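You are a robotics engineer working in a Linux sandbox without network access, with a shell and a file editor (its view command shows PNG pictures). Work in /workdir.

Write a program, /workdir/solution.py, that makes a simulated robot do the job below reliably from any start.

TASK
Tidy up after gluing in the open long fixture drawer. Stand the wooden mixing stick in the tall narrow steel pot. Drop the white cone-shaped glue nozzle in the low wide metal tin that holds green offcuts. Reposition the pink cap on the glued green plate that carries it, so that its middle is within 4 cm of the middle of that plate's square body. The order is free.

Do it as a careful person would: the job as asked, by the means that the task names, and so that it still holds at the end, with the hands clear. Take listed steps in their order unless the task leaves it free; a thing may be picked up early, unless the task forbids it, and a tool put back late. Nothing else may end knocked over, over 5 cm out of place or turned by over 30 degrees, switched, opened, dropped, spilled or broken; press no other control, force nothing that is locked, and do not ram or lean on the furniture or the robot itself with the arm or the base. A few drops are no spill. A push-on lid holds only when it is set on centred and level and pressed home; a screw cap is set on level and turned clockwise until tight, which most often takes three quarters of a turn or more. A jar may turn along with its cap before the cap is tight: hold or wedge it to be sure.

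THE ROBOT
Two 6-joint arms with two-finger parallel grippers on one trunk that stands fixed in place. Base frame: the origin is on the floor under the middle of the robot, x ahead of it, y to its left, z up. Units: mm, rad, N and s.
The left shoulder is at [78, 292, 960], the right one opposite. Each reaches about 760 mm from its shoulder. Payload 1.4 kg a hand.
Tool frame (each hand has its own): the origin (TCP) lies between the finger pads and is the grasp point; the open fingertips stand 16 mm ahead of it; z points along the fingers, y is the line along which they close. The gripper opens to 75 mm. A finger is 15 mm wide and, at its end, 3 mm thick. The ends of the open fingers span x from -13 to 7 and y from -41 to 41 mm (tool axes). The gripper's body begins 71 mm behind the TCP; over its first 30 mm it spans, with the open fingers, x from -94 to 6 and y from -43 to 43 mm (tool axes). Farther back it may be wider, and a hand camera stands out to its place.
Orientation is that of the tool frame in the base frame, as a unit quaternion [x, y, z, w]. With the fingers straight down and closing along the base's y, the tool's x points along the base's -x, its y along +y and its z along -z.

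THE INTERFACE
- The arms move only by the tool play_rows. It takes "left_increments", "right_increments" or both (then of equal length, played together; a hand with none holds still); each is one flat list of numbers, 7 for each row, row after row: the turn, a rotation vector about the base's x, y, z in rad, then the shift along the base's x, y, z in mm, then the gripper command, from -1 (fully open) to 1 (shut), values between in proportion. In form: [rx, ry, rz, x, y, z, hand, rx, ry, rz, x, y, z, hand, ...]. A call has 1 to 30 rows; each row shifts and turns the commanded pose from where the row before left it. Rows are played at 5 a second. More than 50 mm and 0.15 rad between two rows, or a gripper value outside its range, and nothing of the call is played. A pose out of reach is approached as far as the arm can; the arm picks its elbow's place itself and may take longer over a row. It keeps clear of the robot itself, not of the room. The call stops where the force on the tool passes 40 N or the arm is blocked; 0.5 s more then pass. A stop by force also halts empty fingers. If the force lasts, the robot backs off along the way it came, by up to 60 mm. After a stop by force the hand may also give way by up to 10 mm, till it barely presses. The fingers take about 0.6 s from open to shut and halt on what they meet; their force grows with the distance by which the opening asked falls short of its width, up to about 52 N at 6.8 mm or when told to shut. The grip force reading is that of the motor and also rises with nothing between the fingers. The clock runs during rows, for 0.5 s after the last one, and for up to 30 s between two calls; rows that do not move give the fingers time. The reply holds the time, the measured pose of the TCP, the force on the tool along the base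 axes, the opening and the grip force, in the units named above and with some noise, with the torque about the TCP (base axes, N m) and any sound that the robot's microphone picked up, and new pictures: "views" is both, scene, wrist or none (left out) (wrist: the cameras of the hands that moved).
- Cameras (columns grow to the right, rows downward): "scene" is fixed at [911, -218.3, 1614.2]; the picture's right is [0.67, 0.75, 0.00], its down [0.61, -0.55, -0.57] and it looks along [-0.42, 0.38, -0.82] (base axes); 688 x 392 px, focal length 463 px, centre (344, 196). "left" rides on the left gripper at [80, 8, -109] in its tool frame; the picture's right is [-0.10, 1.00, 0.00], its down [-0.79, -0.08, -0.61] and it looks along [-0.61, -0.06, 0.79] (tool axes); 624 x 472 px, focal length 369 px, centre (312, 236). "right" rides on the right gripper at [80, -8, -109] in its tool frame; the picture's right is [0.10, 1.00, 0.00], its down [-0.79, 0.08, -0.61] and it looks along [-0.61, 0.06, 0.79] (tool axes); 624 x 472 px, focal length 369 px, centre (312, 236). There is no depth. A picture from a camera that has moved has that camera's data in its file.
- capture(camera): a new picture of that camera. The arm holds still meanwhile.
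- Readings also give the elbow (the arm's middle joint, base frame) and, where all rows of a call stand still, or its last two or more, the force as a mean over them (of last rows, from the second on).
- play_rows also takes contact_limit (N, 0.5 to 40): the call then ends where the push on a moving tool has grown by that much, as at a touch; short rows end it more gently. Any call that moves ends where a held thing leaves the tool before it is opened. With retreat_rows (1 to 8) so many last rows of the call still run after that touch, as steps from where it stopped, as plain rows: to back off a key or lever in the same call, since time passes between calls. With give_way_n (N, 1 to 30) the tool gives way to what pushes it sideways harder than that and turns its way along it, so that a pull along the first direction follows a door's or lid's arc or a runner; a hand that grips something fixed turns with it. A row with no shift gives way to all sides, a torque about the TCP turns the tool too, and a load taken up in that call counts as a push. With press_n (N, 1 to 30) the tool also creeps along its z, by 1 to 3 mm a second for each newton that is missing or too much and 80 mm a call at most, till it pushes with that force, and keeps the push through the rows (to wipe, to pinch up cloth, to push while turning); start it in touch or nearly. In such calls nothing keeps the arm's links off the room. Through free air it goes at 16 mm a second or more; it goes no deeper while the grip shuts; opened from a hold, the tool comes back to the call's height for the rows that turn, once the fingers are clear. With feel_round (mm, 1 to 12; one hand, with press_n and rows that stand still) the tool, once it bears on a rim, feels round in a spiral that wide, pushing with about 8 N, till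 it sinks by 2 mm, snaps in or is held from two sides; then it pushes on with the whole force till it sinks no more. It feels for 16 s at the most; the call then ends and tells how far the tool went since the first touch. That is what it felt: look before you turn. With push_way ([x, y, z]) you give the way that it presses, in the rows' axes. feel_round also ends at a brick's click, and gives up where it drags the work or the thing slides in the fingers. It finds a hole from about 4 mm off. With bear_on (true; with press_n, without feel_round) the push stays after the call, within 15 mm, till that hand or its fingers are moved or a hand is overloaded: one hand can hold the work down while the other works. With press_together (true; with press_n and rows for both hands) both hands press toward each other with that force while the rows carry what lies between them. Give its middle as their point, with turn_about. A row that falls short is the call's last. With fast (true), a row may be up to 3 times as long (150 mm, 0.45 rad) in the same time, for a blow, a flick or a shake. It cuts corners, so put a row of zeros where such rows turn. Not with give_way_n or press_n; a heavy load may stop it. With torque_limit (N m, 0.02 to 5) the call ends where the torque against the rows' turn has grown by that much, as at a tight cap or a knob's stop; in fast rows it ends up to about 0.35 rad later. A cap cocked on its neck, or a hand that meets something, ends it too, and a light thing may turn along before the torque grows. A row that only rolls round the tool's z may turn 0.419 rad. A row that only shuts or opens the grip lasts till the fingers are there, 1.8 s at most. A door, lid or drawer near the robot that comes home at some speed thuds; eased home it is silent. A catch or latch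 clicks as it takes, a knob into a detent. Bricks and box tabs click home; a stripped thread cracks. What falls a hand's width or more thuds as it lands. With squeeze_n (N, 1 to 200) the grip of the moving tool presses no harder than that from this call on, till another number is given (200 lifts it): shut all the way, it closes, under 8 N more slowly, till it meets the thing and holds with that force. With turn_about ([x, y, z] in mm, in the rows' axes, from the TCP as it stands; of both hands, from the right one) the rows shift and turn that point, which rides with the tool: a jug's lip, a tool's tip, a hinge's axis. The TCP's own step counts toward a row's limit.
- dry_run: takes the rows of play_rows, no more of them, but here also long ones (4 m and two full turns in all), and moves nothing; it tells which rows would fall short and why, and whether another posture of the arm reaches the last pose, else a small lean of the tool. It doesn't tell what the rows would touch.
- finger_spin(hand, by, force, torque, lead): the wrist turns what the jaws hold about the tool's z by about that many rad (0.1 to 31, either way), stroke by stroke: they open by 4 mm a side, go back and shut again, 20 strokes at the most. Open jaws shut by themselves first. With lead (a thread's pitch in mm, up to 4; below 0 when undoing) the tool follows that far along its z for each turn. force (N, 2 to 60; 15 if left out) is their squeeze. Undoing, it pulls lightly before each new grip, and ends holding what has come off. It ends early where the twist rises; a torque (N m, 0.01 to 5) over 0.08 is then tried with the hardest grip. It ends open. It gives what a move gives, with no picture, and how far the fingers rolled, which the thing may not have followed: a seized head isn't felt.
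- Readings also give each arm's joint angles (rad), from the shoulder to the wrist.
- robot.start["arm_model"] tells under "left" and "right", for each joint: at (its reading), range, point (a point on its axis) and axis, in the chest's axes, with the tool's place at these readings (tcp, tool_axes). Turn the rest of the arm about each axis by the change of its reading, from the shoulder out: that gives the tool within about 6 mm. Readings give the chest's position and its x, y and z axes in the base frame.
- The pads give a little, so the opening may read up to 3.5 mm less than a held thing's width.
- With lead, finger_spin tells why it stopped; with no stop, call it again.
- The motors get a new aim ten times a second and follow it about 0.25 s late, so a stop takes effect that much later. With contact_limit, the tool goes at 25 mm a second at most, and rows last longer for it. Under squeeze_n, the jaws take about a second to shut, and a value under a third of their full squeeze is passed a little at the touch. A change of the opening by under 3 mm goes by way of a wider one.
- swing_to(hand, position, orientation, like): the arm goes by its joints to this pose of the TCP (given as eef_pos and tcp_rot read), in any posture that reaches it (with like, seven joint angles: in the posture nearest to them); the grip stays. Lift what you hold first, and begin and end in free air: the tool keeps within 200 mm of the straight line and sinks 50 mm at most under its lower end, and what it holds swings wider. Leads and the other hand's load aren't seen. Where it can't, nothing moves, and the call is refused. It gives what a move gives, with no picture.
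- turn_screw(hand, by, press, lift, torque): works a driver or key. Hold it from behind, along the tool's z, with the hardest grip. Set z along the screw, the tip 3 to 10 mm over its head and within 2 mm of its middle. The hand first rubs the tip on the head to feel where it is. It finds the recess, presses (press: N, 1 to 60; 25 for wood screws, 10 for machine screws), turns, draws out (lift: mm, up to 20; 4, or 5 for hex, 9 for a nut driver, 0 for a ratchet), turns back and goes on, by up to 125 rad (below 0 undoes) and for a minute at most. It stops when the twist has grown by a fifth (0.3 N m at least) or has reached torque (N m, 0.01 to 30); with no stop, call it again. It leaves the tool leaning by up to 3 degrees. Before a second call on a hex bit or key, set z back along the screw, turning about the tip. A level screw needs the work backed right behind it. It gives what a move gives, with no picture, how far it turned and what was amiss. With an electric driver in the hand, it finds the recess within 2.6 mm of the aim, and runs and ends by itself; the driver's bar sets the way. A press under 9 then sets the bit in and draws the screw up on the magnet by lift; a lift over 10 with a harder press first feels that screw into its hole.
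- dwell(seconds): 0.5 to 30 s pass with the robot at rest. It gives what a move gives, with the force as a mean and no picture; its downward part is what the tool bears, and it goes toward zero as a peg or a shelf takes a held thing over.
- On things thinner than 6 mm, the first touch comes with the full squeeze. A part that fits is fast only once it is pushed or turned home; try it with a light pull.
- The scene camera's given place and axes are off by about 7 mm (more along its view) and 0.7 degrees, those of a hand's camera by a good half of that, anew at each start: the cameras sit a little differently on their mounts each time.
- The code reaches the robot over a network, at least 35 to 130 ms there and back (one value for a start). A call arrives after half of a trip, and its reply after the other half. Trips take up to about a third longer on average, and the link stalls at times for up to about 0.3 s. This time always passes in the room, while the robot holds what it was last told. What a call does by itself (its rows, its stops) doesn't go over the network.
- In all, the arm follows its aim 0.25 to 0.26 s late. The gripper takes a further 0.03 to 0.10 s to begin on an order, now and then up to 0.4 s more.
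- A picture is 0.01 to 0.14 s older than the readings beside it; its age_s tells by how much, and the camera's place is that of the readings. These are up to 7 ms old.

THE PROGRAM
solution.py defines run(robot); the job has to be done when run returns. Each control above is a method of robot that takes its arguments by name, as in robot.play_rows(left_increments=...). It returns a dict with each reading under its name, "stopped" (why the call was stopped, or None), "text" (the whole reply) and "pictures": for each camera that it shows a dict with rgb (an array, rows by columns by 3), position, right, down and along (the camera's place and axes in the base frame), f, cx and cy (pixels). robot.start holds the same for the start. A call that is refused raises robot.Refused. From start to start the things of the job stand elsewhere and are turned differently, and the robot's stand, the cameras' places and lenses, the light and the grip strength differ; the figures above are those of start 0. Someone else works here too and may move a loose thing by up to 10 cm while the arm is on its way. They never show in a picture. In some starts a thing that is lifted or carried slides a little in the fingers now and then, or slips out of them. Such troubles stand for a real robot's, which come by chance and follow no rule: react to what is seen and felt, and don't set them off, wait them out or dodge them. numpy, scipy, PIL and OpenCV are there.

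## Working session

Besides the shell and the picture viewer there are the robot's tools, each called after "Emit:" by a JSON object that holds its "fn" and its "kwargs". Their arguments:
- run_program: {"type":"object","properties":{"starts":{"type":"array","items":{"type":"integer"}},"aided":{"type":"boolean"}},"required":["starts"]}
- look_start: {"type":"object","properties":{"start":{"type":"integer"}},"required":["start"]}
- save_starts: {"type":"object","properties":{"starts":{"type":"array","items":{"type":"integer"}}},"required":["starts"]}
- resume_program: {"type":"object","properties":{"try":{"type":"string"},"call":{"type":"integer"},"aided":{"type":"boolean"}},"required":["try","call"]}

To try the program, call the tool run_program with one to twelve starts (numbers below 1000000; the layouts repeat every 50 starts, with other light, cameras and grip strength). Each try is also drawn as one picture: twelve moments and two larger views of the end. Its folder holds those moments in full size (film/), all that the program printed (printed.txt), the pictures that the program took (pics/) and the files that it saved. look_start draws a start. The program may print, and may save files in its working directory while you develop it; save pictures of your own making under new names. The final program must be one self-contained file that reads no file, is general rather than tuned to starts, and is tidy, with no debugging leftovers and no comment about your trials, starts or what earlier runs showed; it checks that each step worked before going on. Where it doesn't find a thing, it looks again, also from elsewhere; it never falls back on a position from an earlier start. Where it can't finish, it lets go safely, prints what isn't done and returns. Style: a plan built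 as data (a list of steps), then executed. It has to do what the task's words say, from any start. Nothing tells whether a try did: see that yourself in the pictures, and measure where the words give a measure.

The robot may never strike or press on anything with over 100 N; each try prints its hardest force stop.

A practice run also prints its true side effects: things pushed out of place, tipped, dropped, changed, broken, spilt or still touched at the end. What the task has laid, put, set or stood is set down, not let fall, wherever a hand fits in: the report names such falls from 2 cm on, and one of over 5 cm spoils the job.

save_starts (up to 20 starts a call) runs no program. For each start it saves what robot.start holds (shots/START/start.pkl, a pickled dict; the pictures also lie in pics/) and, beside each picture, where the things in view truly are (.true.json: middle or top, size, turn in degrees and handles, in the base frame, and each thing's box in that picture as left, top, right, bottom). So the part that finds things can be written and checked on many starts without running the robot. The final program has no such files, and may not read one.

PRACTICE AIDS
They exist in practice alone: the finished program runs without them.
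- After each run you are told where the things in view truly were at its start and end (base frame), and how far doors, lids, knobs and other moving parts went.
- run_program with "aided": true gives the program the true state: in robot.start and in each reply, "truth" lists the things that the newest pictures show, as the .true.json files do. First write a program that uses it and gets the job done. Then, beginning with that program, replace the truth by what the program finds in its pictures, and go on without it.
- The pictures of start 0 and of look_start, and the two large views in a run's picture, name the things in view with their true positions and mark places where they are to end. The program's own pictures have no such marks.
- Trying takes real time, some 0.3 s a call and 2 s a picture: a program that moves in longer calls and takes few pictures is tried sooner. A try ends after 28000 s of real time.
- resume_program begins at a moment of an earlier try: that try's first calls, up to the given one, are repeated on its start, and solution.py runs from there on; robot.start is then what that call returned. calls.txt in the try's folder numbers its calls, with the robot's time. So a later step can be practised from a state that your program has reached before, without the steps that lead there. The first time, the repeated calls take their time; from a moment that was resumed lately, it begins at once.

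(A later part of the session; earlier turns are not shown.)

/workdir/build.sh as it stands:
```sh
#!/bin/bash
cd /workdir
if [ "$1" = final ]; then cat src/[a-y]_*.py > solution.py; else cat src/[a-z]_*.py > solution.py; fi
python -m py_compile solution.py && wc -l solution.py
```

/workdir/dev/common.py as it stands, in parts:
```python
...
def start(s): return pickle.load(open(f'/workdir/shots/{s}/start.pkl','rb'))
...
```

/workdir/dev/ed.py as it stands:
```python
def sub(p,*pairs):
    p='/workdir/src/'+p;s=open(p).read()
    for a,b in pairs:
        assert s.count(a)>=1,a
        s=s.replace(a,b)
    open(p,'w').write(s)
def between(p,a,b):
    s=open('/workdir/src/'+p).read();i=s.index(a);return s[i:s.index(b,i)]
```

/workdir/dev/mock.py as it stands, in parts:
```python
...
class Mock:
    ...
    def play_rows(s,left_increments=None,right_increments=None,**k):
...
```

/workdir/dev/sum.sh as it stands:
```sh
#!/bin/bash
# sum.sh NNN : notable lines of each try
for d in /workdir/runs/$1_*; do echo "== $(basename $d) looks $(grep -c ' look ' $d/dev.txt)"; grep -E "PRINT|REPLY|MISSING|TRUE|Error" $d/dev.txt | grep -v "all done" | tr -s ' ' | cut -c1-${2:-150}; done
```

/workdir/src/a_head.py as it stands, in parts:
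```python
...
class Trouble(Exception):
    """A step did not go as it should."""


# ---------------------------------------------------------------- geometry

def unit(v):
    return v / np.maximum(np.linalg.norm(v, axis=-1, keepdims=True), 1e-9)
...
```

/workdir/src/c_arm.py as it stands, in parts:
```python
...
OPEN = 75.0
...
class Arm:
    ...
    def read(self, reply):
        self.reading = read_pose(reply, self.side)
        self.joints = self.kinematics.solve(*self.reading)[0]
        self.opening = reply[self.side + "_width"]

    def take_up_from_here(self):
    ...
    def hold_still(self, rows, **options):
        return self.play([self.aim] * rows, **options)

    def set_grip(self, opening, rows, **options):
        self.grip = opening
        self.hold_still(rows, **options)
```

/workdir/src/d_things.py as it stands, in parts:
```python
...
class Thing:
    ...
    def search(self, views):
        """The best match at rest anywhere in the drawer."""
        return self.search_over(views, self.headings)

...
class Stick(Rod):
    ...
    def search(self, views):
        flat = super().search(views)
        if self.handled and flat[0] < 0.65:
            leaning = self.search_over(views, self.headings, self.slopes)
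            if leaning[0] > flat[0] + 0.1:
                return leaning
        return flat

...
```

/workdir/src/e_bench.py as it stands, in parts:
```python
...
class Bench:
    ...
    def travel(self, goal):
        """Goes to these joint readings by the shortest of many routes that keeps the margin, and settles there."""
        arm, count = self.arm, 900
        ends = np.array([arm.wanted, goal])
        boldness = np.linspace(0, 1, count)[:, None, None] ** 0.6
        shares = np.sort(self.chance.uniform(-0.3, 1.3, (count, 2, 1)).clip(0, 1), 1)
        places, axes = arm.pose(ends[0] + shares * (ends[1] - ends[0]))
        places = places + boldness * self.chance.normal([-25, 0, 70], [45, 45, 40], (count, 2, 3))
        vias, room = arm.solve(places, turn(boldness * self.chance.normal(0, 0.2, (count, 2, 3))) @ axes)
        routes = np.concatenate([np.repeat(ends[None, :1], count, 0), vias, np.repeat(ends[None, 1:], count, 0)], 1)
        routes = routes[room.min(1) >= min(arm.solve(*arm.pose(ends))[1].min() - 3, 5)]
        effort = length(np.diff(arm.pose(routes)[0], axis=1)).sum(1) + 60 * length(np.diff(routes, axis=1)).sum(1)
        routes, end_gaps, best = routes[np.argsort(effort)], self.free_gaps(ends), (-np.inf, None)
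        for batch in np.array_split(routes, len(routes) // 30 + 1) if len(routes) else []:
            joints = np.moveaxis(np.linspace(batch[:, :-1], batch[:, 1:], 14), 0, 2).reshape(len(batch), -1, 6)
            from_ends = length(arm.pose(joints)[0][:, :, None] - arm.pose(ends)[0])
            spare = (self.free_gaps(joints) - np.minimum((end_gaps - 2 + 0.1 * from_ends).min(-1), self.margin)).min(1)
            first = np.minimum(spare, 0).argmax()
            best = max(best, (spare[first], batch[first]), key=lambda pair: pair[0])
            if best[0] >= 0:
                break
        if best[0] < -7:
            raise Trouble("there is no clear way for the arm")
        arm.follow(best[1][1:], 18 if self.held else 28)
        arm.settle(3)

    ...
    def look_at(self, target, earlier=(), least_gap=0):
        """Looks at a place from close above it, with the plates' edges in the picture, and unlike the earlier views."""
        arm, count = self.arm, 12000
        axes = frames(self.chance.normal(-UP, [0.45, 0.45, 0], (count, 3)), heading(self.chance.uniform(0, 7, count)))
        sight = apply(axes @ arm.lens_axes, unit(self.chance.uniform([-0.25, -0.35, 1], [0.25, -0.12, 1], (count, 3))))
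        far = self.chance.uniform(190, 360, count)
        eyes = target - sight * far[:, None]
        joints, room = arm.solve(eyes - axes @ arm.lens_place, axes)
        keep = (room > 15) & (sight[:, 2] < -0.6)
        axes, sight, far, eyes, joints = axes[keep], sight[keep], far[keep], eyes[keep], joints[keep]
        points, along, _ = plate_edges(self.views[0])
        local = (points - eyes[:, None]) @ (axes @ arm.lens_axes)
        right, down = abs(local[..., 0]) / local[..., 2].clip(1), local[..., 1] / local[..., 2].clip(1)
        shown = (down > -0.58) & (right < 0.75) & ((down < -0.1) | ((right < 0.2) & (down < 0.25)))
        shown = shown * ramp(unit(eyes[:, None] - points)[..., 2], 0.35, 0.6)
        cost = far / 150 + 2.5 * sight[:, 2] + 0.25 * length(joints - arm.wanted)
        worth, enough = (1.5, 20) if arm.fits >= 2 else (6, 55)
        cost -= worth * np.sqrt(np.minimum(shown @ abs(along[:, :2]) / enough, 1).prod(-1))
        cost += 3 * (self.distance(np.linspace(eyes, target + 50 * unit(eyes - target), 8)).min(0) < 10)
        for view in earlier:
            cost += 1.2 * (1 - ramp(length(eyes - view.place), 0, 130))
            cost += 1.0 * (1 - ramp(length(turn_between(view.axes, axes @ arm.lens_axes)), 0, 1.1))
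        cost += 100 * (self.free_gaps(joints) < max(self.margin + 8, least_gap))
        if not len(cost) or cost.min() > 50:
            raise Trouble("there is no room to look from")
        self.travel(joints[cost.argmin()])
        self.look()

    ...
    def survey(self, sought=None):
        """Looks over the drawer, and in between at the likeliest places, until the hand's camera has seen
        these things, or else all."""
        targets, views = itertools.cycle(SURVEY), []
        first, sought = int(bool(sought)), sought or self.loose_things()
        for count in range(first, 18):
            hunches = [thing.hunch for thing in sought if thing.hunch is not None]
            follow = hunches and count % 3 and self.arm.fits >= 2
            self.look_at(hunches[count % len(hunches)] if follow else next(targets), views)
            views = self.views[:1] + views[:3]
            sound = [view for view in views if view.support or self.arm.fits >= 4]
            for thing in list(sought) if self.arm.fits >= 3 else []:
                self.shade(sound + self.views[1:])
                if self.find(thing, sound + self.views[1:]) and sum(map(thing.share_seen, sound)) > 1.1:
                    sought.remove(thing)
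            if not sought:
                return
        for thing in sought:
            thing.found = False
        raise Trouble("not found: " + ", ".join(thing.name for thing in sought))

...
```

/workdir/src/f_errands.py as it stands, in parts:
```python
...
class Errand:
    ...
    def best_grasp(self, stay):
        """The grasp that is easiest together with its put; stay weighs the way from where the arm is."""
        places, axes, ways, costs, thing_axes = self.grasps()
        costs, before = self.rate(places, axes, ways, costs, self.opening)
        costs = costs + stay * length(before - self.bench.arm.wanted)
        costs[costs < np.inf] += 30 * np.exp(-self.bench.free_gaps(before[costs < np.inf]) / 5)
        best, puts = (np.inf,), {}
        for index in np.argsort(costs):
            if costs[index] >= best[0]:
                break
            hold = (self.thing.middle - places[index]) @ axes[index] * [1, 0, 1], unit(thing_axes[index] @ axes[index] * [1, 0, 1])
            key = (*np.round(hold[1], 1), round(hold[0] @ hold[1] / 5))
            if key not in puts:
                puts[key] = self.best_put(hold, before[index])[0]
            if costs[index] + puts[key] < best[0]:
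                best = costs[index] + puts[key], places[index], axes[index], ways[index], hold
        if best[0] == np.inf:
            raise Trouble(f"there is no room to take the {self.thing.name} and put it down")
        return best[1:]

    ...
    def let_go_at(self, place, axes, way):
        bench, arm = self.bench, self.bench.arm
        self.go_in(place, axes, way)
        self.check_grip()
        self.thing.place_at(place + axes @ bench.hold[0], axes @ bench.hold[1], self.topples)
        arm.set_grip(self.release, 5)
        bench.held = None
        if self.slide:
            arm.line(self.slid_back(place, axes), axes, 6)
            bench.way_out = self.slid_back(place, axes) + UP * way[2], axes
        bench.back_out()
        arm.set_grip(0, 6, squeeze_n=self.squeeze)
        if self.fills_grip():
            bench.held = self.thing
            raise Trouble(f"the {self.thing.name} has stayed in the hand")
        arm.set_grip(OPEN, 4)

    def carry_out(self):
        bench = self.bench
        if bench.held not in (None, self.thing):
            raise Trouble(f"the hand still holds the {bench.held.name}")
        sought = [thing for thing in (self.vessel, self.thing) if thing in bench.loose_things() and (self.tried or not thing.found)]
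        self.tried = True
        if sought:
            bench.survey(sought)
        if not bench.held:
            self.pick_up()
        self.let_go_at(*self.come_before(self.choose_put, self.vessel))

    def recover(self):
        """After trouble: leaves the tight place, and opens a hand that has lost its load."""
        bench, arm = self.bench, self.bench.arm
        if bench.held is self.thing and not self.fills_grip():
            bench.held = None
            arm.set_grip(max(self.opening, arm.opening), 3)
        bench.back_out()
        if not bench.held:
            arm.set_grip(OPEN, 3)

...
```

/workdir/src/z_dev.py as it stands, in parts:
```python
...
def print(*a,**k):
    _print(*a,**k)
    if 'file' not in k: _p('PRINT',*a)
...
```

View /workdir/dev/a.png

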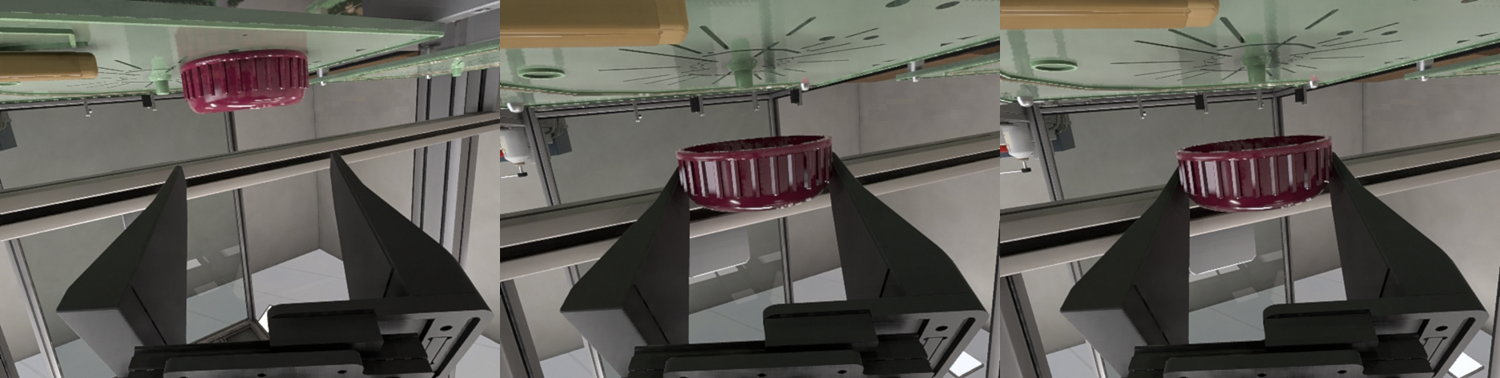

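```bash
cd /workdir && python - <<'P'
import re,glob,numpy as np,pickle
rows=[]
for d in sorted(glob.glob('runs/0[12][0-9]_start*')):
    try: L=open(d+'/dev.txt').read().split('\n')
    except: continue
    g=None;k=0
    for l in L:
        m=re.search(r'grasp \[(.*?)\] z (\[.*?\]) y (\[.*?\]) hold \[(.*?)\]',l)
        if m: g=m
        m=re.search(r'^\[\s*(\d+).*grip 0 -> ([\d.]+)',l)
        if m and 60<float(m[2])<75 and g:
            y=eval(g[3]);z=eval(g[2]);k+=1
            if k==1: rows.append((round(np.degrees(np.arctan2(y[1],y[0]))%180),round(np.degrees(np.arccos(-z[2]))),float(m[2]),np.array(g[4].split(),float).round().tolist(),d[5:]))
for r in sorted(rows): print(*r)
F=pickle.load(open('runs/023_start29/fric.pkl','rb'))
for f in F:
    if 113<=f['n']<=145: print(f['n'],f['opening'],f['held'],np.round(f['force']),end=' | ')
P
```

```text
83 45 72.2 [1.0, -0.0, 11.0] 013_start11
83 45 72.2 [1.0, -0.0, 11.0] 020_start28
83 55 70.6 [1.0, 0.0, 10.0] 020_start16
90 50 70.6 [1.0, 0.0, 11.0] 020_start22
90 50 70.7 [1.0, 0.0, 11.0] 012_start6
90 50 70.8 [1.0, 0.0, 11.0] 011_start0
90 65 70.7 [1.0, 0.0, 10.0] 013_start9
90 65 71.0 [1.0, 0.0, 10.0] 020_start23
90 65 71.0 [1.0, 0.0, 10.0] 020_start25
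97 50 72.3 [1.0, -0.0, 11.0] 010_start0
97 55 72.2 [1.0, -0.0, 10.0] 015_start24
97 65 69.4 [1.0, 0.0, 10.0] 011_start3
105 35 72.9 [0.0, -0.0, 11.0] 011_start2
105 50 73.0 [5.0, 0.0, 6.0] 023_start31
105 55 70.9 [1.0, 0.0, 10.0] 020_start26
105 55 71.7 [1.0, 0.0, 10.0] 013_start14
105 60 72.3 [1.0, 0.0, 10.0] 015_start12
105 65 72.4 [4.0, 0.0, 3.0] 022_start29
105 65 72.6 [1.0, 0.0, 10.0] 013_start18
112 55 70.6 [1.0, -0.0, 10.0] 020_start20
112 55 71.2 [1.0, -0.0, 10.0] 020_start19
112 55 72.0 [1.0, -0.0, 10.0] 015_start4
112 60 71.2 [5.0, -0.0, 4.0] 022_start30
112 60 71.4 [1.0, -0.0, 10.0] 013_start5
112 65 71.1 [4.0, -0.0, 3.0] 023_start29
112 65 71.5 [1.0, 0.0, 10.0] 012_start8
112 65 71.8 [1.0, 0.0, 10.0] 012_start21
120 55 71.8 [5.0, 0.0, 5.0] 022_start33
120 55 72.1 [1.0, 0.0, 10.0] 015_start7
120 65 71.4 [1.0, 0.0, 10.0] 020_start27
120 65 71.7 [1.0, 0.0, 10.0] 011_start1
120 65 71.8 [1.0, -0.0, 10.0] 015_start1
120 65 72.1 [4.0, -0.0, 3.0] 023_start32
128 60 72.5 [5.0, 0.0, 4.0] 023_start34
135 55 72.1 [1.0, 0.0, 10.0] 015_start10
135 60 72.5 [1.0, -0.0, 10.0] 012_start5
142 50 71.9 [1.0, -0.0, 11.0] 012_start3
150 45 72.4 [1.0, 0.0, 11.0] 020_start17
150 45 72.6 [5.0, 0.0, 7.0] 022_start31
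158 45 72.0 [1.0, -0.0, 11.0] 012_start2
158 45 72.4 [1.0, -0.0, 11.0] 015_start13
158 50 72.3 [1.0, 0.0, 11.0] 013_start24
113 75.1 False [-7.  2.  2.] | 114 72.5 False [-7.  3.  2.] | 115 72.5 True [ 1. -0. -3.] | 116 72.5 True [ 5. -2. -2.] | 117 72.5 True [-8.  4.  1.] | 118 72.5 True [-8.  4.  2.] | 119 72.5 True [ 4. -2. -1.] | 120 72.5 True [-0.  0.  1.] | 121 72.5 True [-1.  1.  2.] | 122 72.5 True [-1.  1.  1.] | 123 72.5 False [ 6. -0. -2.] | 124 72.5 False [-1.  1. -2.] | 125 72.5 False [-0.  0. -0.] | 126 72.5 True [-7.  4.  1.] | 127 72.5 True [-7.  4.  0.] | 128 72.5 True [-2.  0. -2.] | 129 72.5 True [-0.  0.  1.] | 130 72.5 True [-2.  0.  2.] | 131 72.5 True [-1.  0.  1.] | 132 72.5 False [ 5. -3. -2.] | 133 72.5 False [ 1. -0. -3.] | 134 72.5 False [1. 0. 0.] | 135 71.4 True [-9.  4.  2.] | 136 71.4 True [-6.  4.  1.] | 137 71.4 True [-7.  3.  2.] | 138 71.4 True [ 1. -2.  2.] | 139 71.4 True [-2.  2.  2.] | 140 71.4 True [ 3. -1. -0.] | 141 71.4 True [0. 1. 3.] | 142 74.5 True [-1. -1.  1.] | 143 74.5 False [ 7. -3. -1.] | 144 74.5 False [ 1.  1. -2.] | 145 0.0 False [ 2. -1. -1.] | 
```

```bash
cd /workdir && python - <<'P'
import glob,numpy as np,pickle
for d in sorted(glob.glob('runs/0[12][0-9]_start*')):
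    try: F=pickle.load(open(d+'/fric.pkl','rb'))
    except: continue
    for i in range(1,len(F)-2):
        if F[i]['held'] and not F[i+1]['held'] and F[i-1]['opening']>62:
            print(d[5:],[F[j]['opening'] for j in range(i-1,i+3)],end=' | ')
P
grep -E "^(12[1-5]|14[12]) " runs/023_start29/calls.txt | cut -c1-300; ls runs/023_start29
```

```text
121 367.2 s play_rows
122 368.8 s play_rows
123 371.3 s play_rows
124 372.9 s play_rows
125 374.6 s play_rows
141 399.9 s play_rows
142 401.5 s play_rows
calls.txt
dev.txt
film
film.png
fric.pkl
log.pkl
pics
printed.txt
solution.pyTraceback (most recent call last):
  File "<stdin>", line 6, in <module>
KeyError: 'opening'
```

```bash
cd /workdir && python - <<'P'
import glob,numpy as np,pickle
for d in sorted(glob.glob('runs/0[12][0-9]_start*')):
    try: F=pickle.load(open(d+'/fric.pkl','rb'));F[0]['opening']
    except: continue
    for i in range(1,len(F)-2):
        if F[i]['held'] and not F[i+1]['held'] and F[i-1]['opening']>62:
            print(d[5:],*[F[j]['opening'] for j in range(i-1,i+3)],end=' | ')
P
```

```text
015_start1 71.8 74.6 74.6 74.6 | 015_start1 71.2 75.2 75.2 75.2 | 015_start10 72.1 74.9 74.9 74.9 | 015_start12 70.9 74.9 74.9 74.9 | 015_start13 72.4 75.3 75.3 75.3 | 015_start24 72.2 74.9 74.9 74.9 | 015_start4 72.0 75.0 75.0 75.0 | 015_start7 72.1 74.9 74.9 74.9 | 020_start16 70.6 75.1 75.1 75.1 | 020_start17 70.7 74.9 74.9 74.9 | 020_start19 71.2 75.0 75.0 75.0 | 020_start20 70.6 75.3 75.3 75.3 | 020_start22 70.6 75.1 75.1 75.1 | 020_start23 71.0 75.1 75.1 75.1 | 020_start23 71.0 74.9 74.9 74.9 | 020_start25 71.0 75.0 75.0 75.0 | 020_start26 70.9 75.1 75.1 75.1 | 020_start26 70.5 74.9 74.9 74.9 | 020_start27 71.4 71.4 74.8 74.8 | 020_start27 70.8 74.9 74.9 74.9 | 020_start28 72.1 75.0 75.0 75.0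 | 022_start29 72.4 72.4 74.6 74.6 | 022_start30 71.2 71.2 75.2 75.2 | 022_start31 72.6 72.6 74.8 74.8 | 022_start31 73.6 73.6 73.6 73.6 | 022_start33 71.8 71.8 74.7 74.7 | 022_start33 72.1 74.9 74.9 74.9 | 023_start29 71.1 70.5 75.1 75.1 | 023_start29 72.5 72.5 72.5 72.5 | 023_start29 72.5 72.5 72.5 72.5 | 023_start29 71.4 74.5 74.5 74.5 | 023_start31 73.0 75.2 75.2 75.2 | 023_start32 72.1 72.1 75.0 75.0 | 023_start32 71.8 75.0 75.0 75.0 | 023_start34 72.5 72.5 74.7 74.7 | 023_start34 72.4 74.9 74.9 74.9 | 
```

```bash
cd /workdir && cat > solution.py <<'P'
def run(robot):
    def g(v,n,**k):
        r=robot.play_rows(left_increments=[0,0,0,0,0,0,v]*n,**k)
        print(v,n,k,r['t'],r['left_width'],r['left_finger_force'])
    print(robot.start['left_width'],robot.start['left_finger_force'])
    g(-1,5)
    g(-1,1)
    g(-1,5,squeeze_n=200)
    for s in (20,20,30,30,40,40,200,20,12):
        g(1,6,squeeze_n=s)
        g(-1,5)
P
```

```text
(no output)
```

Emit:
{"fn": "resume_program", "kwargs": {"try": "023_start29", "call": 121}}

```text
start 29: the program ran to its end; ended at 405 s after 21 calls; force stops 0; side effects: none; picture: runs/024_start29/film.png
truly, at the start (base frame, mm): mixing stick middle [552.0, -50.0, 808.0], turned -45.0 degrees; stick pot middle [460.0, -25.0, 797.0], turned 30.0 degrees; glue nozzle middle [516.0, 89.0, 767.0], turned -45.0 degrees; scrap tin middle [649.0, 238.0, 785.0], turned -59.0 degrees; pink cap middle [688.0, 61.0, 815.0], turned -45.0 degrees; glued right-hand green plate middle [654.0, -58.0, 805.0], turned -45.0 degrees; sprue offcut middle [631.0, 237.0, 779.0], turned -59.0 degrees
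truly, at the end (base frame, mm): mixing stick middle [552.0, -50.0, 808.0], turned -45.0 degrees; stick pot middle [460.0, -25.0, 797.0], turned 30.0 degrees; glue nozzle middle [622.0, 180.0, 795.0], turned -18.0 degrees; scrap tin middle [649.0, 238.0, 785.0], turned -59.0 degrees; pink cap middle [683.0, -24.0, 815.0], turned -52.0 degrees; glued right-hand green plate middle [654.0, -58.0, 805.0], turned -45.0 degrees; long fixture drawer middle [697.0, 173.0, 752.0], slid to 420.0 (shut 0.0, open 420.0); sprue offcut middle [658.0, 222.0, 779.0], turned -59.0 degrees; sprue offcut middle [631.0, 237.0, 779.0], turned -59.0 degrees; sprue offcut middle [658.0, 253.0, 779.0], turned -59.0 degrees; glued left-hand green plate middle [948.0, 236.0, 805.0], turned -45.0 degrees; rubber stamp middle [230.0, -675.0, 799.0], turned -40.0 degrees
truly, parts that move: long fixture drawer slides from 0 (shut) to 420 (open) mm: 420 at the start, 420 to 420 on the way, 420 at the end
71.6 15.8
-1 5 {} 370.2 75.0 0.0
-1 1 {} 370.9 75.0 0.0
-1 5 {'squeeze_n': 200} 372.5 75.0 0.1
1 6 {'squeeze_n': 20} 374.4 71.8 16.0
-1 5 {} 376.0 74.8 0.1
1 6 {'squeeze_n': 20} 377.9 72.0 15.9
-1 5 {} 379.5 74.9 0.1
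1 6 {'squeeze_n': 30} 381.4 71.6 26.1
-1 5 {} 383.0 75.1 0.0
1 6 {'squeeze_n': 30} 385.1 71.5 27.7
-1 5 {} 386.7 75.1 0.0
1 6 {'squeeze_n': 40} 388.6 71.6 34.9
-1 5 {} 390.2 75.0 0.0
1 6 {'squeeze_n': 40} 392.4 71.6 35.3
-1 5 {} 393.9 75.2 0.1
1 6 {'squeeze_n': 200} 395.8 71.3 57.7
-1 5 {} 397.4 74.9 0.1
1 6 {'squeeze_n': 20} 399.3 71.6 16.0
-1 5 {} 400.9 74.6 0.2
1 6 {'squeeze_n': 12} 403.0 71.5 14.4
-1 5 {} 404.6 75.0 0.1
```

```bash
cd /workdir && cat > solution.py <<'P'
def run(robot):
    def g(v,n,row=(0,0,0,0,0,0),**k):
        r=robot.play_rows(left_increments=[*row,v]*n,**k)
        return r['left_width'],r['left_finger_force']
    g(-1,5)
    for i in range(14):
        g(-1,2,(0,0,-0.03,0,0,0))
        a=g(1,6,squeeze_n=20)
        b=g(-1,5)
        print(i,a,b)
        if b[0]<74:
            print('  again',g(-1,5),g(-1,1),'200:',g(-1,5,squeeze_n=200),'shut',g(1,6,squeeze_n=200),g(-1,5),'mid',g(-0.85,5),g(-1,5))
P
```

```text
(no output)
```

Emit:
{"fn": "resume_program", "kwargs": {"try": "023_start29", "call": 121}}

```text
start 29: the program ran to its end; ended at 470 s after 64 calls; force stops 0; side effects: none; picture: runs/025_start29/film.png
truly, at the start (base frame, mm): mixing stick middle [552.0, -50.0, 808.0], turned -45.0 degrees; stick pot middle [460.0, -25.0, 797.0], turned 30.0 degrees; glue nozzle middle [516.0, 89.0, 767.0], turned -45.0 degrees; scrap tin middle [649.0, 238.0, 785.0], turned -59.0 degrees; pink cap middle [688.0, 61.0, 815.0], turned -45.0 degrees; glued right-hand green plate middle [654.0, -58.0, 805.0], turned -45.0 degrees; sprue offcut middle [631.0, 237.0, 779.0], turned -59.0 degrees
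truly, at the end (base frame, mm): mixing stick middle [552.0, -50.0, 808.0], turned -45.0 degrees; stick pot middle [460.0, -25.0, 797.0], turned 30.0 degrees; glue nozzle middle [622.0, 180.0, 795.0], turned -17.0 degrees; scrap tin middle [649.0, 238.0, 785.0], turned -59.0 degrees; pink cap middle [677.0, -39.0, 815.0], turned -60.0 degrees; glued right-hand green plate middle [654.0, -58.0, 805.0], turned -45.0 degrees; long fixture drawer middle [697.0, 173.0, 752.0], slid to 420.0 (shut 0.0, open 420.0); sprue offcut middle [658.0, 222.0, 779.0], turned -59.0 degrees; sprue offcut middle [631.0, 237.0, 779.0], turned -59.0 degrees; sprue offcut middle [658.0, 253.0, 779.0], turned -59.0 degrees; glued left-hand green plate middle [948.0, 236.0, 805.0], turned -45.0 degrees; rubber stamp middle [230.0, -675.0, 799.0], turned -40.0 degrees
truly, parts that move: long fixture drawer slides from 0 (shut) to 420 (open) mm: 420 at the start, 420 to 420 on the way, 420 at the end
0 (71.3, 17.4) (74.8, 0.0)
1 (71.4, 16.5) (75.1, 0.0)
2 (71.1, 17.0) (74.8, 0.0)
3 (71.7, 15.8) (74.9, 0.1)
4 (72.1, 15.8) (75.3, 0.0)
5 (72.5, 15.6) (72.5, 16.2)
  again (72.5, 15.6) (72.5, 16.2) 200: (72.5, 16.6) shut (72.1, 57.2) (75.1, 0.1) mid (72.4, 22.7) (75.2, 0.1)
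6 (72.5, 16.3) (72.5, 16.6)
  again (72.5, 16.6) (72.5, 16.7) 200: (72.5, 16.3) shut (72.1, 57.4) (74.6, 0.1) mid (72.5, 22.8) (75.2, 0.0)
7 (72.5, 17.6) (72.5, 17.3)
  again (72.5, 16.7) (72.5, 16.8) 200: (72.5, 17.2) shut (72.1, 55.8) (74.6, 0.1) mid (72.1, 22.8) (74.9, 0.1)
8 (71.9, 15.8) (74.7, 0.0)
9 (70.9, 15.5) (74.9, 0.0)
10 (71.1, 17.0) (74.7, 0.1)
11 (71.8, 16.2) (75.2, 0.1)
12 (72.2, 16.7) (75.2, 0.0)
13 (72.4, 16.4) (75.1, 0.1)
```

```bash
cd /workdir/dev && python - <<'P'
from ed import *
sub('a_head.py',
('''    """A step did not go as it should."""
''','''    """A step did not go as it should."""


class NoRoom(Trouble):
    """A move was not begun for want of room."""
'''))
sub('c_arm.py',
("""        self.opening = reply[self.side + "_width"]
""","""        self.opening, self.grip_force = reply[self.side + "_width"], reply[self.side + "_finger_force"]
"""),
("""        self.hold_still(rows, **options)
""","""        self.hold_still(rows, **options)

    def open_to(self, opening):
        \"\"\"Opens the fingers. From a light hold the gripper may ignore a small change, so it then squeezes first.\"\"\"
        def still_holds():
            return self.grip_force > 7 and 0 < opening - self.opening < 3.5

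        self.set_grip(opening, 5)
        if still_holds():
            self.set_grip(0, 5, squeeze_n=200)
            self.set_grip(opening, 5)
        if still_holds():
            raise Trouble("the fingers do not open")
"""))
sub('e_bench.py',
('raise Trouble("there is no clear way for the arm")','raise NoRoom("there is no clear way for the arm")'),
('raise Trouble("there is no room to look from")','raise NoRoom("there is no room to look from")'),
("""            self.look_at(hunches[count % len(hunches)] if follow else next(targets), views)
""","""            try:
                self.look_at(hunches[count % len(hunches)] if follow else next(targets), views)
            except NoRoom:
                continue
"""))
sub('f_errands.py',
('raise Trouble(f"there is no room','raise NoRoom(f"there is no room'),
("""        arm.set_grip(self.release, 5)
        bench.held = None
""","""        arm.open_to(self.release)
        bench.held = None
"""),
("""            arm.set_grip(max(self.opening, arm.opening), 3)
""","""            arm.open_to(min(max(self.opening, arm.opening + 6), OPEN))
"""),
("""        if not bench.held:
            arm.set_grip(OPEN, 3)
""","""        if not bench.held:
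            arm.open_to(OPEN)
"""))
P
cd /workdir; grep -n "set_grip\|open_to" src/*.py; ./build.sh
```

```text
src/c_arm.py:264:    def set_grip(self, opening, rows, **options):
src/c_arm.py:268:    def open_to(self, opening):
src/c_arm.py:273:        self.set_grip(opening, 5)
src/c_arm.py:275:            self.set_grip(0, 5, squeeze_n=200)
src/c_arm.py:276:            self.set_grip(opening, 5)
src/f_errands.py:114:        arm.set_grip(self.opening, 2)
src/f_errands.py:122:        arm.set_grip(0, 6, squeeze_n=self.squeeze)
src/f_errands.py:140:        arm.open_to(self.release)
src/f_errands.py:146:        arm.set_grip(0, 6, squeeze_n=self.squeeze)
src/f_errands.py:150:        arm.set_grip(OPEN, 4)
src/f_errands.py:169:            arm.open_to(min(max(self.opening, arm.opening + 6), OPEN))
src/f_errands.py:172:            arm.open_to(OPEN)
src/z_dev.py:60:_wrap(Arm,'set_grip',lambda a,r,t,o,*x:o==0 and _p('grip',o,'->',a.opening))
1526 solution.py
```

Emit:
{"fn": "run_program", "kwargs": {"starts": [35,36,37,38,39,29,81,65,61,71], "aided": true}}

```text
start 35: the program ran to its end; ended at 283 s after 104 calls; force stops 0; side effects: none; picture: runs/026_start35/film.png
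truly, at the start (base frame, mm): mixing stick middle [517.0, -15.0, 808.0], turned -45.0 degrees; stick pot middle [431.0, 26.0, 797.0], turned 52.0 degrees; glue nozzle middle [480.0, 125.0, 767.0], turned -45.0 degrees; scrap tin middle [574.0, 219.0, 785.0], turned -162.0 degrees; pink cap middle [653.0, 97.0, 815.0], turned -45.0 degrees; glued right-hand green plate middle [619.0, -23.0, 805.0], turned -45.0 degrees; short fixture drawer middle [520.0, -533.0, 750.0], slid to 0.0 (shut 0.0, open 420.0); sprue offcut middle [557.0, 214.0, 779.0], turned -162.0 degrees; sprue offcut middle [578.0, 237.0, 779.0], turned -162.0 degrees; sprue offcut middle [588.0, 207.0, 779.0], turned -162.0 degrees; rubber stamp middle [194.0, -640.0, 799.0], turned -40.0 degrees; long fixture drawer middle [662.0, 209.0, 752.0], slid to 420.0 (shut 0.0, open 420.0); glued left-hand green plate middle [629.0, -606.0, 805.0], turned -45.0 degrees
truly, at the end (base frame, mm): mixing stick middle [439.0, 8.0, 839.0], turned 11.0 degrees; stick pot middle [431.0, 26.0, 797.0], turned 52.0 degrees; glue nozzle middle [577.0, 217.0, 789.0], turned -40.0 degrees; scrap tin middle [574.0, 219.0, 785.0], turned -162.0 degrees; pink cap middle [656.0, 2.0, 815.0], turned -55.0 degrees; glued right-hand green plate middle [619.0, -23.0, 805.0], turned -45.0 degrees; sprue offcut middle [557.0, 213.0, 779.0], turned -162.0 degrees; sprue offcut middle [588.0, 207.0, 779.0], turned -162.0 degrees; sprue offcut middle [578.0, 237.0, 779.0], turned -162.0 degrees; long fixture drawer middle [662.0, 209.0, 752.0], slid to 420.0 (shut 0.0, open 420.0); short fixture drawer middle [520.0, -533.0, 750.0], slid to 0.0 (shut 0.0, open 420.0); rubber stamp middle [194.0, -640.0, 799.0], turned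 -40.0 degrees; glued left-hand green plate middle [913.0, 271.0, 805.0], turned -45.0 degrees; glued left-hand green plate middle [629.0, -606.0, 805.0], turned -45.0 degrees
truly, parts that move: short fixture drawer slides from 0 (shut) to 420 (open) mm: 0 at the start, 0 to 0 on the way, 0 at the end; long fixture drawer slides from 0 (shut) to 420 (open) mm: 420 at the start, 420 to 420 on the way, 420 at the end
all done

start 36: the program ran to its end; ended at 440 s after 136 calls; force stops 0; side effects: none; picture: runs/026_start36/film.png
truly, at the start (base frame, mm): mixing stick middle [552.0, 20.0, 808.0], turned -45.0 degrees; stick pot middle [438.0, 91.0, 797.0], turned 65.0 degrees; glue nozzle middle [516.0, 160.0, 767.0], turned -45.0 degrees; scrap tin middle [711.0, 349.0, 785.0], turned -154.0 degrees; pink cap middle [688.0, 132.0, 815.0], turned -45.0 degrees; glued right-hand green plate middle [654.0, 13.0, 805.0], turned -45.0 degrees; short fixture drawer middle [556.0, -498.0, 750.0], slid to 0.0 (shut 0.0, open 420.0); glued left-hand green plate middle [665.0, -571.0, 805.0], turned -45.0 degrees
truly, at the end (base frame, mm): mixing stick middle [448.0, 95.0, 831.0], turned 96.0 degrees; stick pot middle [432.0, 89.0, 797.0], turned 59.0 degrees; glue nozzle middle [729.0, 384.0, 789.0], turned -153.0 degrees; scrap tin middle [727.0, 384.0, 785.0], turned -144.0 degrees; pink cap middle [686.0, 37.0, 815.0], turned -35.0 degrees; glued right-hand green plate middle [654.0, 13.0, 805.0], turned -45.0 degrees; long fixture drawer middle [697.0, 244.0, 752.0], slid to 420.0 (shut 0.0, open 420.0); sprue offcut middle [712.0, 373.0, 779.0], turned -144.0 degrees; sprue offcut middle [743.0, 376.0, 779.0], turned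 -144.0 degrees; sprue offcut middle [721.0, 401.0, 779.0], turned -144.0 degrees; short fixture drawer middle [556.0, -498.0, 750.0], slid to 0.0 (shut 0.0, open 420.0); glued left-hand green plate middle [948.0, 307.0, 805.0], turned -45.0 degrees; glued left-hand green plate middle [665.0, -571.0, 805.0], turned -45.0 degrees
truly, parts that move: short fixture drawer slides from 0 (shut) to 420 (open) mm: 0 at the start, 0 to 0 on the way, 0 at the end; long fixture drawer slides from 0 (shut) to 420 (open) mm: 420 at the start, 420 to 420 on the way, 420 at the end
all done

start 37: the program ran to its end; ended at 258 s after 98 calls; force stops 0; side effects: none; picture: runs/026_start37/film.png
truly, at the start (base frame, mm): mixing stick middle [482.0, 20.0, 808.0], turned -45.0 degrees; stick pot middle [353.0, 46.0, 797.0], turned -179.0 degrees; glue nozzle middle [445.0, 160.0, 767.0], turned -45.0 degrees; scrap tin middle [645.0, 349.0, 785.0], turned 57.0 degrees; pink cap middle [618.0, 132.0, 815.0], turned -45.0 degrees; glued right-hand green plate middle [583.0, 13.0, 805.0], turned -45.0 degrees; short fixture drawer middle [485.0, -498.0, 750.0], slid to 0.0 (shut 0.0, open 420.0); glued left-hand green plate middle [594.0, -571.0, 805.0], turned -45.0 degrees
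truly, at the end (base frame, mm): mixing stick middle [348.0, 29.0, 831.0], turned -15.0 degrees; stick pot middle [353.0, 46.0, 797.0], turned -179.0 degrees; glue nozzle middle [644.0, 349.0, 789.0], turned -45.0 degrees; scrap tin middle [645.0, 349.0, 785.0], turned 57.0 degrees; pink cap middle [612.0, 40.0, 815.0], turned -36.0 degrees; glued right-hand green plate middle [584.0, 13.0, 805.0], turned -45.0 degrees; long fixture drawer middle [627.0, 244.0, 752.0], slid to 420.0 (shut 0.0, open 420.0); short fixture drawer middle [485.0, -498.0, 750.0], slid to 0.0 (shut 0.0, open 420.0); sprue offcut middle [627.0, 350.0, 779.0], turned 57.0 degrees; sprue offcut middle [653.0, 333.0, 779.0], turned 57.0 degrees; glued left-hand green plate middle [594.0, -571.0, 805.0], turned -45.0 degrees; glued left-hand green plate middle [878.0, 307.0, 805.0], turned -45.0 degrees
truly, parts that move: short fixture drawer slides from 0 (shut) to 420 (open) mm: 0 at the start, 0 to 0 on the way, 0 at the end; long fixture drawer slides from 0 (shut) to 420 (open) mm: 420 at the start, 420 to 420 on the way, 420 at the end
all done

start 38: the program ran to its end; ended at 290 s after 98 calls; force stops 0; side effects: none; picture: runs/026_start38/film.png
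truly, at the start (base frame, mm): mixing stick middle [552.0, -50.0, 808.0], turned -45.0 degrees; stick pot middle [459.0, 2.0, 797.0], turned -31.0 degrees; glue nozzle middle [516.0, 89.0, 767.0], turned -45.0 degrees; scrap tin middle [665.0, 242.0, 785.0], turned -55.0 degrees; pink cap middle [688.0, 61.0, 815.0], turned -45.0 degrees; glued right-hand green plate middle [654.0, -58.0, 805.0], turned -45.0 degrees
truly, at the end (base frame, mm): mixing stick middle [450.0, -13.0, 831.0], turned -37.0 degrees; stick pot middle [459.0, 2.0, 797.0], turned -31.0 degrees; glue nozzle middle [662.0, 241.0, 789.0], turned -38.0 degrees; scrap tin middle [665.0, 242.0, 785.0], turned -55.0 degrees; pink cap middle [679.0, -21.0, 815.0], turned -55.0 degrees; glued right-hand green plate middle [653.0, -57.0, 805.0], turned -45.0 degrees; long fixture drawer middle [697.0, 173.0, 752.0], slid to 420.0 (shut 0.0, open 420.0); sprue offcut middle [647.0, 240.0, 779.0], turned -55.0 degrees; sprue offcut middle [675.0, 227.0, 779.0], turned -55.0 degrees; sprue offcut middle [673.0, 258.0, 779.0], turned -55.0 degrees; glued left-hand green plate middle [948.0, 236.0, 805.0], turned -45.0 degrees
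truly, parts that move: long fixture drawer slides from 0 (shut) to 420 (open) mm: 420 at the start, 420 to 420 on the way, 420 at the end
all done

start 39: the program ran to its end; ended at 288 s after 107 calls; force stops 0; side effects: none; picture: runs/026_start39/film.png
truly, at the start (base frame, mm): mixing stick middle [552.0, 20.0, 808.0], turned -45.0 degrees; stick pot middle [420.0, 98.0, 797.0], turned -25.0 degrees; glue nozzle middle [516.0, 160.0, 767.0], turned -45.0 degrees; scrap tin middle [643.0, 274.0, 785.0], turned 170.0 degrees; pink cap middle [688.0, 132.0, 815.0], turned -45.0 degrees; glued right-hand green plate middle [654.0, 13.0, 805.0], turned -45.0 degrees; rubber stamp middle [230.0, -605.0, 799.0], turned -40.0 degrees; short fixture drawer middle [556.0, -498.0, 750.0], slid to 0.0 (shut 0.0, open 420.0); ink pad middle [297.0, -700.0, 768.0], turned -45.0 degrees; sprue offcut middle [626.0, 277.0, 779.0], turned 170.0 degrees; sprue offcut middle [650.0, 257.0, 779.0], turned 170.0 degrees
truly, at the end (base frame, mm): mixing stick middle [419.0, 99.0, 839.0], turned 39.0 degrees; stick pot middle [420.0, 98.0, 797.0], turned -25.0 degrees; glue nozzle middle [644.0, 272.0, 789.0], turned -44.0 degrees; scrap tin middle [643.0, 274.0, 785.0], turned 170.0 degrees; pink cap middle [683.0, 39.0, 815.0], turned -50.0 degrees; glued right-hand green plate middle [655.0, 13.0, 805.0], turned -45.0 degrees; sprue offcut middle [650.0, 257.0, 779.0], turned 170.0 degrees; long fixture drawer middle [697.0, 244.0, 752.0], slid to 419.9 (shut 0.0, open 420.0); rubber stamp middle [230.0, -605.0, 799.0], turned -40.0 degrees; short fixture drawer middle [556.0, -498.0, 750.0], slid to 0.0 (shut 0.0, open 420.0); glued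 left-hand green plate middle [948.0, 307.0, 805.0], turned -45.0 degrees; ink pad middle [297.0, -700.0, 768.0], turned -45.0 degrees
truly, parts that move: short fixture drawer slides from 0 (shut) to 420 (open) mm: 0 at the start, 0 to 0 on the way, 0 at the end; long fixture drawer slides from 0 (shut) to 420 (open) mm: 420 at the start, 419.9 to 420 on the way, 419.9 at the end
all done

start 29: the program ran to its end; ended at 281 s after 104 calls; force stops 0; side effects: none; picture: runs/026_start29/film.png
truly, at the start (base frame, mm): mixing stick middle [552.0, -50.0, 808.0], turned -45.0 degrees; stick pot middle [460.0, -25.0, 797.0], turned 30.0 degrees; glue nozzle middle [516.0, 89.0, 767.0], turned -45.0 degrees; scrap tin middle [649.0, 238.0, 785.0], turned -59.0 degrees; pink cap middle [688.0, 61.0, 815.0], turned -45.0 degrees; glued right-hand green plate middle [654.0, -58.0, 805.0], turned -45.0 degrees; sprue offcut middle [631.0, 237.0, 779.0], turned -59.0 degrees
truly, at the end (base frame, mm): mixing stick middle [462.0, -43.0, 831.0], turned 7.0 degrees; stick pot middle [460.0, -26.0, 797.0], turned 30.0 degrees; glue nozzle middle [648.0, 235.0, 789.0], turned -40.0 degrees; scrap tin middle [648.0, 237.0, 785.0], turned -59.0 degrees; pink cap middle [679.0, -24.0, 815.0], turned -40.0 degrees; glued right-hand green plate middle [655.0, -58.0, 805.0], turned -45.0 degrees; sprue offcut middle [657.0, 221.0, 779.0], turned -59.0 degrees; long fixture drawer middle [697.0, 173.0, 752.0], slid to 419.9 (shut 0.0, open 420.0); sprue offcut middle [630.0, 236.0, 779.0], turned -59.0 degrees; glued left-hand green plate middle [948.0, 236.0, 805.0], turned -45.0 degrees; rubber stamp middle [230.0, -675.0, 799.0],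 turned -40.0 degrees
truly, parts that move: long fixture drawer slides from 0 (shut) to 420 (open) mm: 420 at the start, 419.9 to 420 on the way, 419.9 at the end
all done

start 81: the program ran to its end; ended at 232 s after 87 calls; force stops 0; side effects: none; picture: runs/026_start81/film.png
truly, at the start (base frame, mm): mixing stick middle [482.0, 20.0, 808.0], turned -45.0 degrees; stick pot middle [355.0, 62.0, 797.0], turned -108.0 degrees; glue nozzle middle [445.0, 160.0, 767.0], turned -45.0 degrees; scrap tin middle [525.0, 257.0, 785.0], turned 104.0 degrees; pink cap middle [618.0, 132.0, 815.0], turned -45.0 degrees; glued right-hand green plate middle [583.0, 13.0, 805.0], turned -45.0 degrees; short fixture drawer middle [485.0, -498.0, 750.0], slid to 0.0 (shut 0.0, open 420.0); glued left-hand green plate middle [594.0, -571.0, 805.0], turned -45.0 degrees; sprue offcut middle [513.0, 244.0, 779.0], turned 104.0 degrees; sprue offcut middle [521.0, 274.0, 779.0], turned 104.0 degrees; sprue offcut middle [543.0, 252.0, 779.0], turned 104.0 degrees; long fixture drawer middle [627.0, 244.0, 752.0], slid to 420.0 (shut 0.0, open 420.0)
truly, at the end (base frame, mm): mixing stick middle [349.0, 46.0, 831.0], turned -21.0 degrees; stick pot middle [355.0, 62.0, 797.0], turned -109.0 degrees; glue nozzle middle [528.0, 256.0, 789.0], turned -15.0 degrees; scrap tin middle [525.0, 257.0, 785.0], turned 104.0 degrees; pink cap middle [616.0, 42.0, 815.0], turned -90.0 degrees; glued right-hand green plate middle [583.0, 13.0, 805.0], turned -45.0 degrees; sprue offcut middle [513.0, 244.0, 779.0], turned 104.0 degrees; sprue offcut middle [543.0, 252.0, 779.0], turned 104.0 degrees; sprue offcut middle [521.0, 274.0, 779.0], turned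 104.0 degrees; long fixture drawer middle [627.0, 244.0, 752.0], slid to 420.0 (shut 0.0, open 420.0); short fixture drawer middle [485.0, -498.0, 750.0], slid to 0.0 (shut 0.0, open 420.0); glued left-hand green plate middle [594.0, -571.0, 805.0], turned -45.0 degrees; glued left-hand green plate middle [878.0, 307.0, 805.0], turned -45.0 degrees
truly, parts that move: short fixture drawer slides from 0 (shut) to 420 (open) mm: 0 at the start, 0 to 0 on the way, 0 at the end; long fixture drawer slides from 0 (shut) to 420 (open) mm: 420 at the start, 420 to 420 on the way, 420 at the end
all done

start 65: the program ran to its end; ended at 264 s after 99 calls; force stops 0; side effects: none; picture: runs/026_start65/film.png
truly, at the start (base frame, mm): mixing stick middle [517.0, -15.0, 808.0], turned -45.0 degrees; stick pot middle [396.0, 59.0, 797.0], turned 1.0 degrees; glue nozzle middle [480.0, 125.0, 767.0], turned -45.0 degrees; scrap tin middle [625.0, 289.0, 785.0], turned 129.0 degrees; pink cap middle [653.0, 97.0, 815.0], turned -45.0 degrees; glued right-hand green plate middle [619.0, -23.0, 805.0], turned -45.0 degrees; short fixture drawer middle [520.0, -533.0, 750.0], slid to 0.0 (shut 0.0, open 420.0); rubber stamp middle [194.0, -640.0, 799.0], turned -40.0 degrees; sprue offcut middle [619.0, 272.0, 779.0], turned 129.0 degrees; sprue offcut middle [614.0, 302.0, 779.0], turned 129.0 degrees; sprue offcut middle [643.0, 292.0, 779.0], turned 129.0 degrees; long fixture drawer middle [662.0, 209.0, 752.0], slid to 420.0 (shut 0.0, open 420.0); glued left-hand green plate middle [629.0, -606.0, 805.0], turned -45.0 degrees
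truly, at the end (base frame, mm): mixing stick middle [393.0, 42.0, 831.0], turned -10.0 degrees; stick pot middle [396.0, 59.0, 797.0], turned 1.0 degrees; glue nozzle middle [623.0, 294.0, 790.0], turned -97.0 degrees; scrap tin middle [625.0, 288.0, 785.0], turned 129.0 degrees; pink cap middle [652.0, 6.0, 815.0], turned -27.0 degrees; glued right-hand green plate middle [620.0, -23.0, 805.0], turned -45.0 degrees; long fixture drawer middle [662.0, 208.0, 752.0], slid to 419.9 (shut 0.0, open 420.0); sprue offcut middle [619.0, 271.0, 779.0], turned 129.0 degrees; sprue offcut middle [614.0, 302.0, 779.0], turned 129.0 degrees; sprue offcut middle [643.0, 291.0, 779.0], turned 129.0 degrees; short fixture drawer middle [520.0, -533.0, 750.0], slid to 0.0 (shut 0.0, open 420.0); glued left-hand green plate middle [913.0, 271.0, 805.0], turned -45.0 degrees; rubber stamp middle [194.0, -640.0, 799.0], turned -40.0 degrees; glued left-hand green plate middle [629.0, -606.0, 805.0], turned -45.0 degrees
truly, parts that move: short fixture drawer slides from 0 (shut) to 420 (open) mm: 0 at the start, 0 to 0 on the way, 0 at the end; long fixture drawer slides from 0 (shut) to 420 (open) mm: 420 at the start, 419.9 to 420 on the way, 419.9 at the end
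all done

start 61: the program ran to its end; ended at 268 s after 104 calls; force stops 0; side effects: none; picture: runs/026_start61/film.png
truly, at the start (base frame, mm): mixing stick middle [482.0, 20.0, 808.0], turned -45.0 degrees; stick pot middle [343.0, 71.0, 797.0], turned 104.0 degrees; glue nozzle middle [445.0, 160.0, 767.0], turned -45.0 degrees; scrap tin middle [634.0, 362.0, 785.0], turned 37.0 degrees; pink cap middle [618.0, 132.0, 815.0], turned -45.0 degrees; glued right-hand green plate middle [583.0, 13.0, 805.0], turned -45.0 degrees; sprue offcut middle [617.0, 369.0, 779.0], turned 37.0 degrees; long fixture drawer middle [627.0, 244.0, 752.0], slid to 420.0 (shut 0.0, open 420.0); sprue offcut middle [636.0, 344.0, 779.0], turned 37.0 degrees; sprue offcut middle [648.0, 373.0, 779.0], turned 37.0 degrees
truly, at the end (base frame, mm): mixing stick middle [359.0, 76.0, 831.0], turned -76.0 degrees; stick pot middle [343.0, 71.0, 797.0], turned 104.0 degrees; glue nozzle middle [633.0, 362.0, 789.0], turned -66.0 degrees; scrap tin middle [634.0, 362.0, 785.0], turned 37.0 degrees; pink cap middle [617.0, 39.0, 815.0], turned -29.0 degrees; glued right-hand green plate middle [584.0, 12.0, 805.0], turned -45.0 degrees; long fixture drawer middle [627.0, 244.0, 752.0], slid to 419.9 (shut 0.0, open 420.0); sprue offcut middle [651.0, 374.0, 780.0], turned 37.0 degrees; glued left-hand green plate middle [878.0, 307.0, 805.0], turned -45.0 degrees; short fixture drawer middle [485.0, -498.0, 750.0], slid to 0.0 (shut 0.0, open 420.0)
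truly, parts that move: long fixture drawer slides from 0 (shut) to 420 (open) mm: 420 at the start, 419.9 to 420 on the way, 419.9 at the end; short fixture drawer slides from 0 (shut) to 420 (open) mm: 0 at the start, 0 to 0 on the way, 0 at the end
all done

start 71: the program ran to its end; ended at 274 s after 99 calls; force stops 0; side effects: none; picture: runs/026_start71/film.png
truly, at the start (base frame, mm): mixing stick middle [588.0, -15.0, 808.0], turned -45.0 degrees; stick pot middle [470.0, 14.0, 797.0], turned 103.0 degrees; glue nozzle middle [551.0, 125.0, 767.0], turned -45.0 degrees; scrap tin middle [771.0, 333.0, 785.0], turned 178.0 degrees; pink cap middle [724.0, 97.0, 815.0], turned -45.0 degrees; glued right-hand green plate middle [689.0, -22.0, 805.0], turned -45.0 degrees
truly, at the end (base frame, mm): mixing stick middle [474.0, -2.0, 831.0], turned 10.0 degrees; stick pot middle [470.0, 14.0, 797.0], turned 103.0 degrees; glue nozzle middle [771.0, 334.0, 789.0], turned -123.0 degrees; scrap tin middle [771.0, 333.0, 785.0], turned 178.0 degrees; pink cap middle [718.0, 10.0, 815.0], turned -45.0 degrees; glued right-hand green plate middle [690.0, -22.0, 805.0], turned -45.0 degrees; long fixture drawer middle [733.0, 209.0, 752.0], slid to 420.0 (shut 0.0, open 420.0); sprue offcut middle [753.0, 334.0, 779.0], turned 178.0 degrees; sprue offcut middle [780.0, 318.0, 779.0], turned 178.0 degrees; sprue offcut middle [781.0, 349.0, 779.0], turned 178.0 degrees; rubber stamp middle [265.0, -640.0, 799.0], turned -40.0 degrees; glued left-hand green plate middle [983.0, 272.0, 805.0], turned -45.0 degrees
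truly, parts that move: long fixture drawer slides from 0 (shut) to 420 (open) mm: 420 at the start, 420 to 420 on the way, 420 at the end
all done
```

```bash
cd /workdir && dev/sum.sh 026 150
```

```text
== 026_start29 looks 18
[ 34 131] TRUE moved glue nozzle [-201.5 -32.3 767. ] -> [-203.7 -34.4 767. ] [ 0. -1. -0.1]
[ 58 182] TRUE moved pink cap [-60.1 69.5 815. ] -> [-58. 73. 815.] [0. 0. 1.]
== 026_start35 looks 18
[ 54 179] TRUE moved pink cap [-60.3 70.2 815. ] -> [-57.5 75.9 815. ] [0. 0. 1.]
[ 85 239] TRUE moved mixing stick [ -77.3 -105.1 808. ] -> [ -72.3 -104.4 809. ] [-0. -1. -0.]
== 026_start36 looks 32
[ 45 230] TRUE moved scrap tin [-197.5 239.4 785. ] -> [-210.9 275.5 785. ] [0. 0. 1.]
[ 48 232] MISSING ['scrap tin']
[ 90 331] TRUE moved pink cap [ 5.4 4. 815. ] -> [ 4.7 0.4 815. ] [0. 0. 1.]
[105 364] TRUE moved mixing stick [ -77.3 -105.6 808. ] -> [ -73.8 -104.9 809. ] [-0. -1. 0.]
[109 374] MISSING ['steel pot']
[110 382] TRUE moved stick pot [-207.4 -136.8 797. ] -> [-210.9 -141.7 797. ] [0. 0. 1.]
== 026_start37 looks 18
== 026_start38 looks 20
[ 54 193] TRUE moved pink cap [-60.1 69.5 815. ] -> [-55.9 68.1 815. ] [0. 0. 1.]
[ 79 246] TRUE moved mixing stick [ -77.8 -105.1 808. ] -> [ -76.4 -105.1 813. ] [-0. -1. -0.2]
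== 026_start39 looks 19
[ 6 24] TRUE moved pink cap [-60.3 69.7 815. ] -> [-49. 41.4 815. ] [0. 0. 1.]
[ 20 97] MISSING ['pink cap']
[ 32 126] TRUE moved glue nozzle [-201.7 -32.1 767. ] -> [-204.6 -33.5 767. ] [ 0.1 -1. -0.1]
[ 68 198] TRUE moved pink cap [ 1.9 3.2 815. ] -> [ 1.2 -0.3 815. ] [0. 0. 1.]
== 026_start61 looks 18
[ 29 112] TRUE moved glue nozzle [-201.9 -32.3 767. ] -> [-204.8 -33.7 767. ] [ 0.1 -1. -0.1]
== 026_start65 looks 18
[ 79 217] TRUE moved mixing stick [ -75.9 -105.1 808. ] -> [ -71.6 -103.7 809. ] [-0. -1. -0.]
== 026_start71 looks 18
[ 26 94] TRUE moved glue nozzle [-202.2 -32.1 767. ] -> [-197.3 -34.2 767. ] [ 0. -1. -0.1]
[ 30 104] MISSING ['scrap tin']
[ 81 229] TRUE moved mixing stick [ -77.1 -104.9 808. ] -> [ -74.3 -104.9 810. ] [-0. -1. -0.]
== 026_start81 looks 16
```

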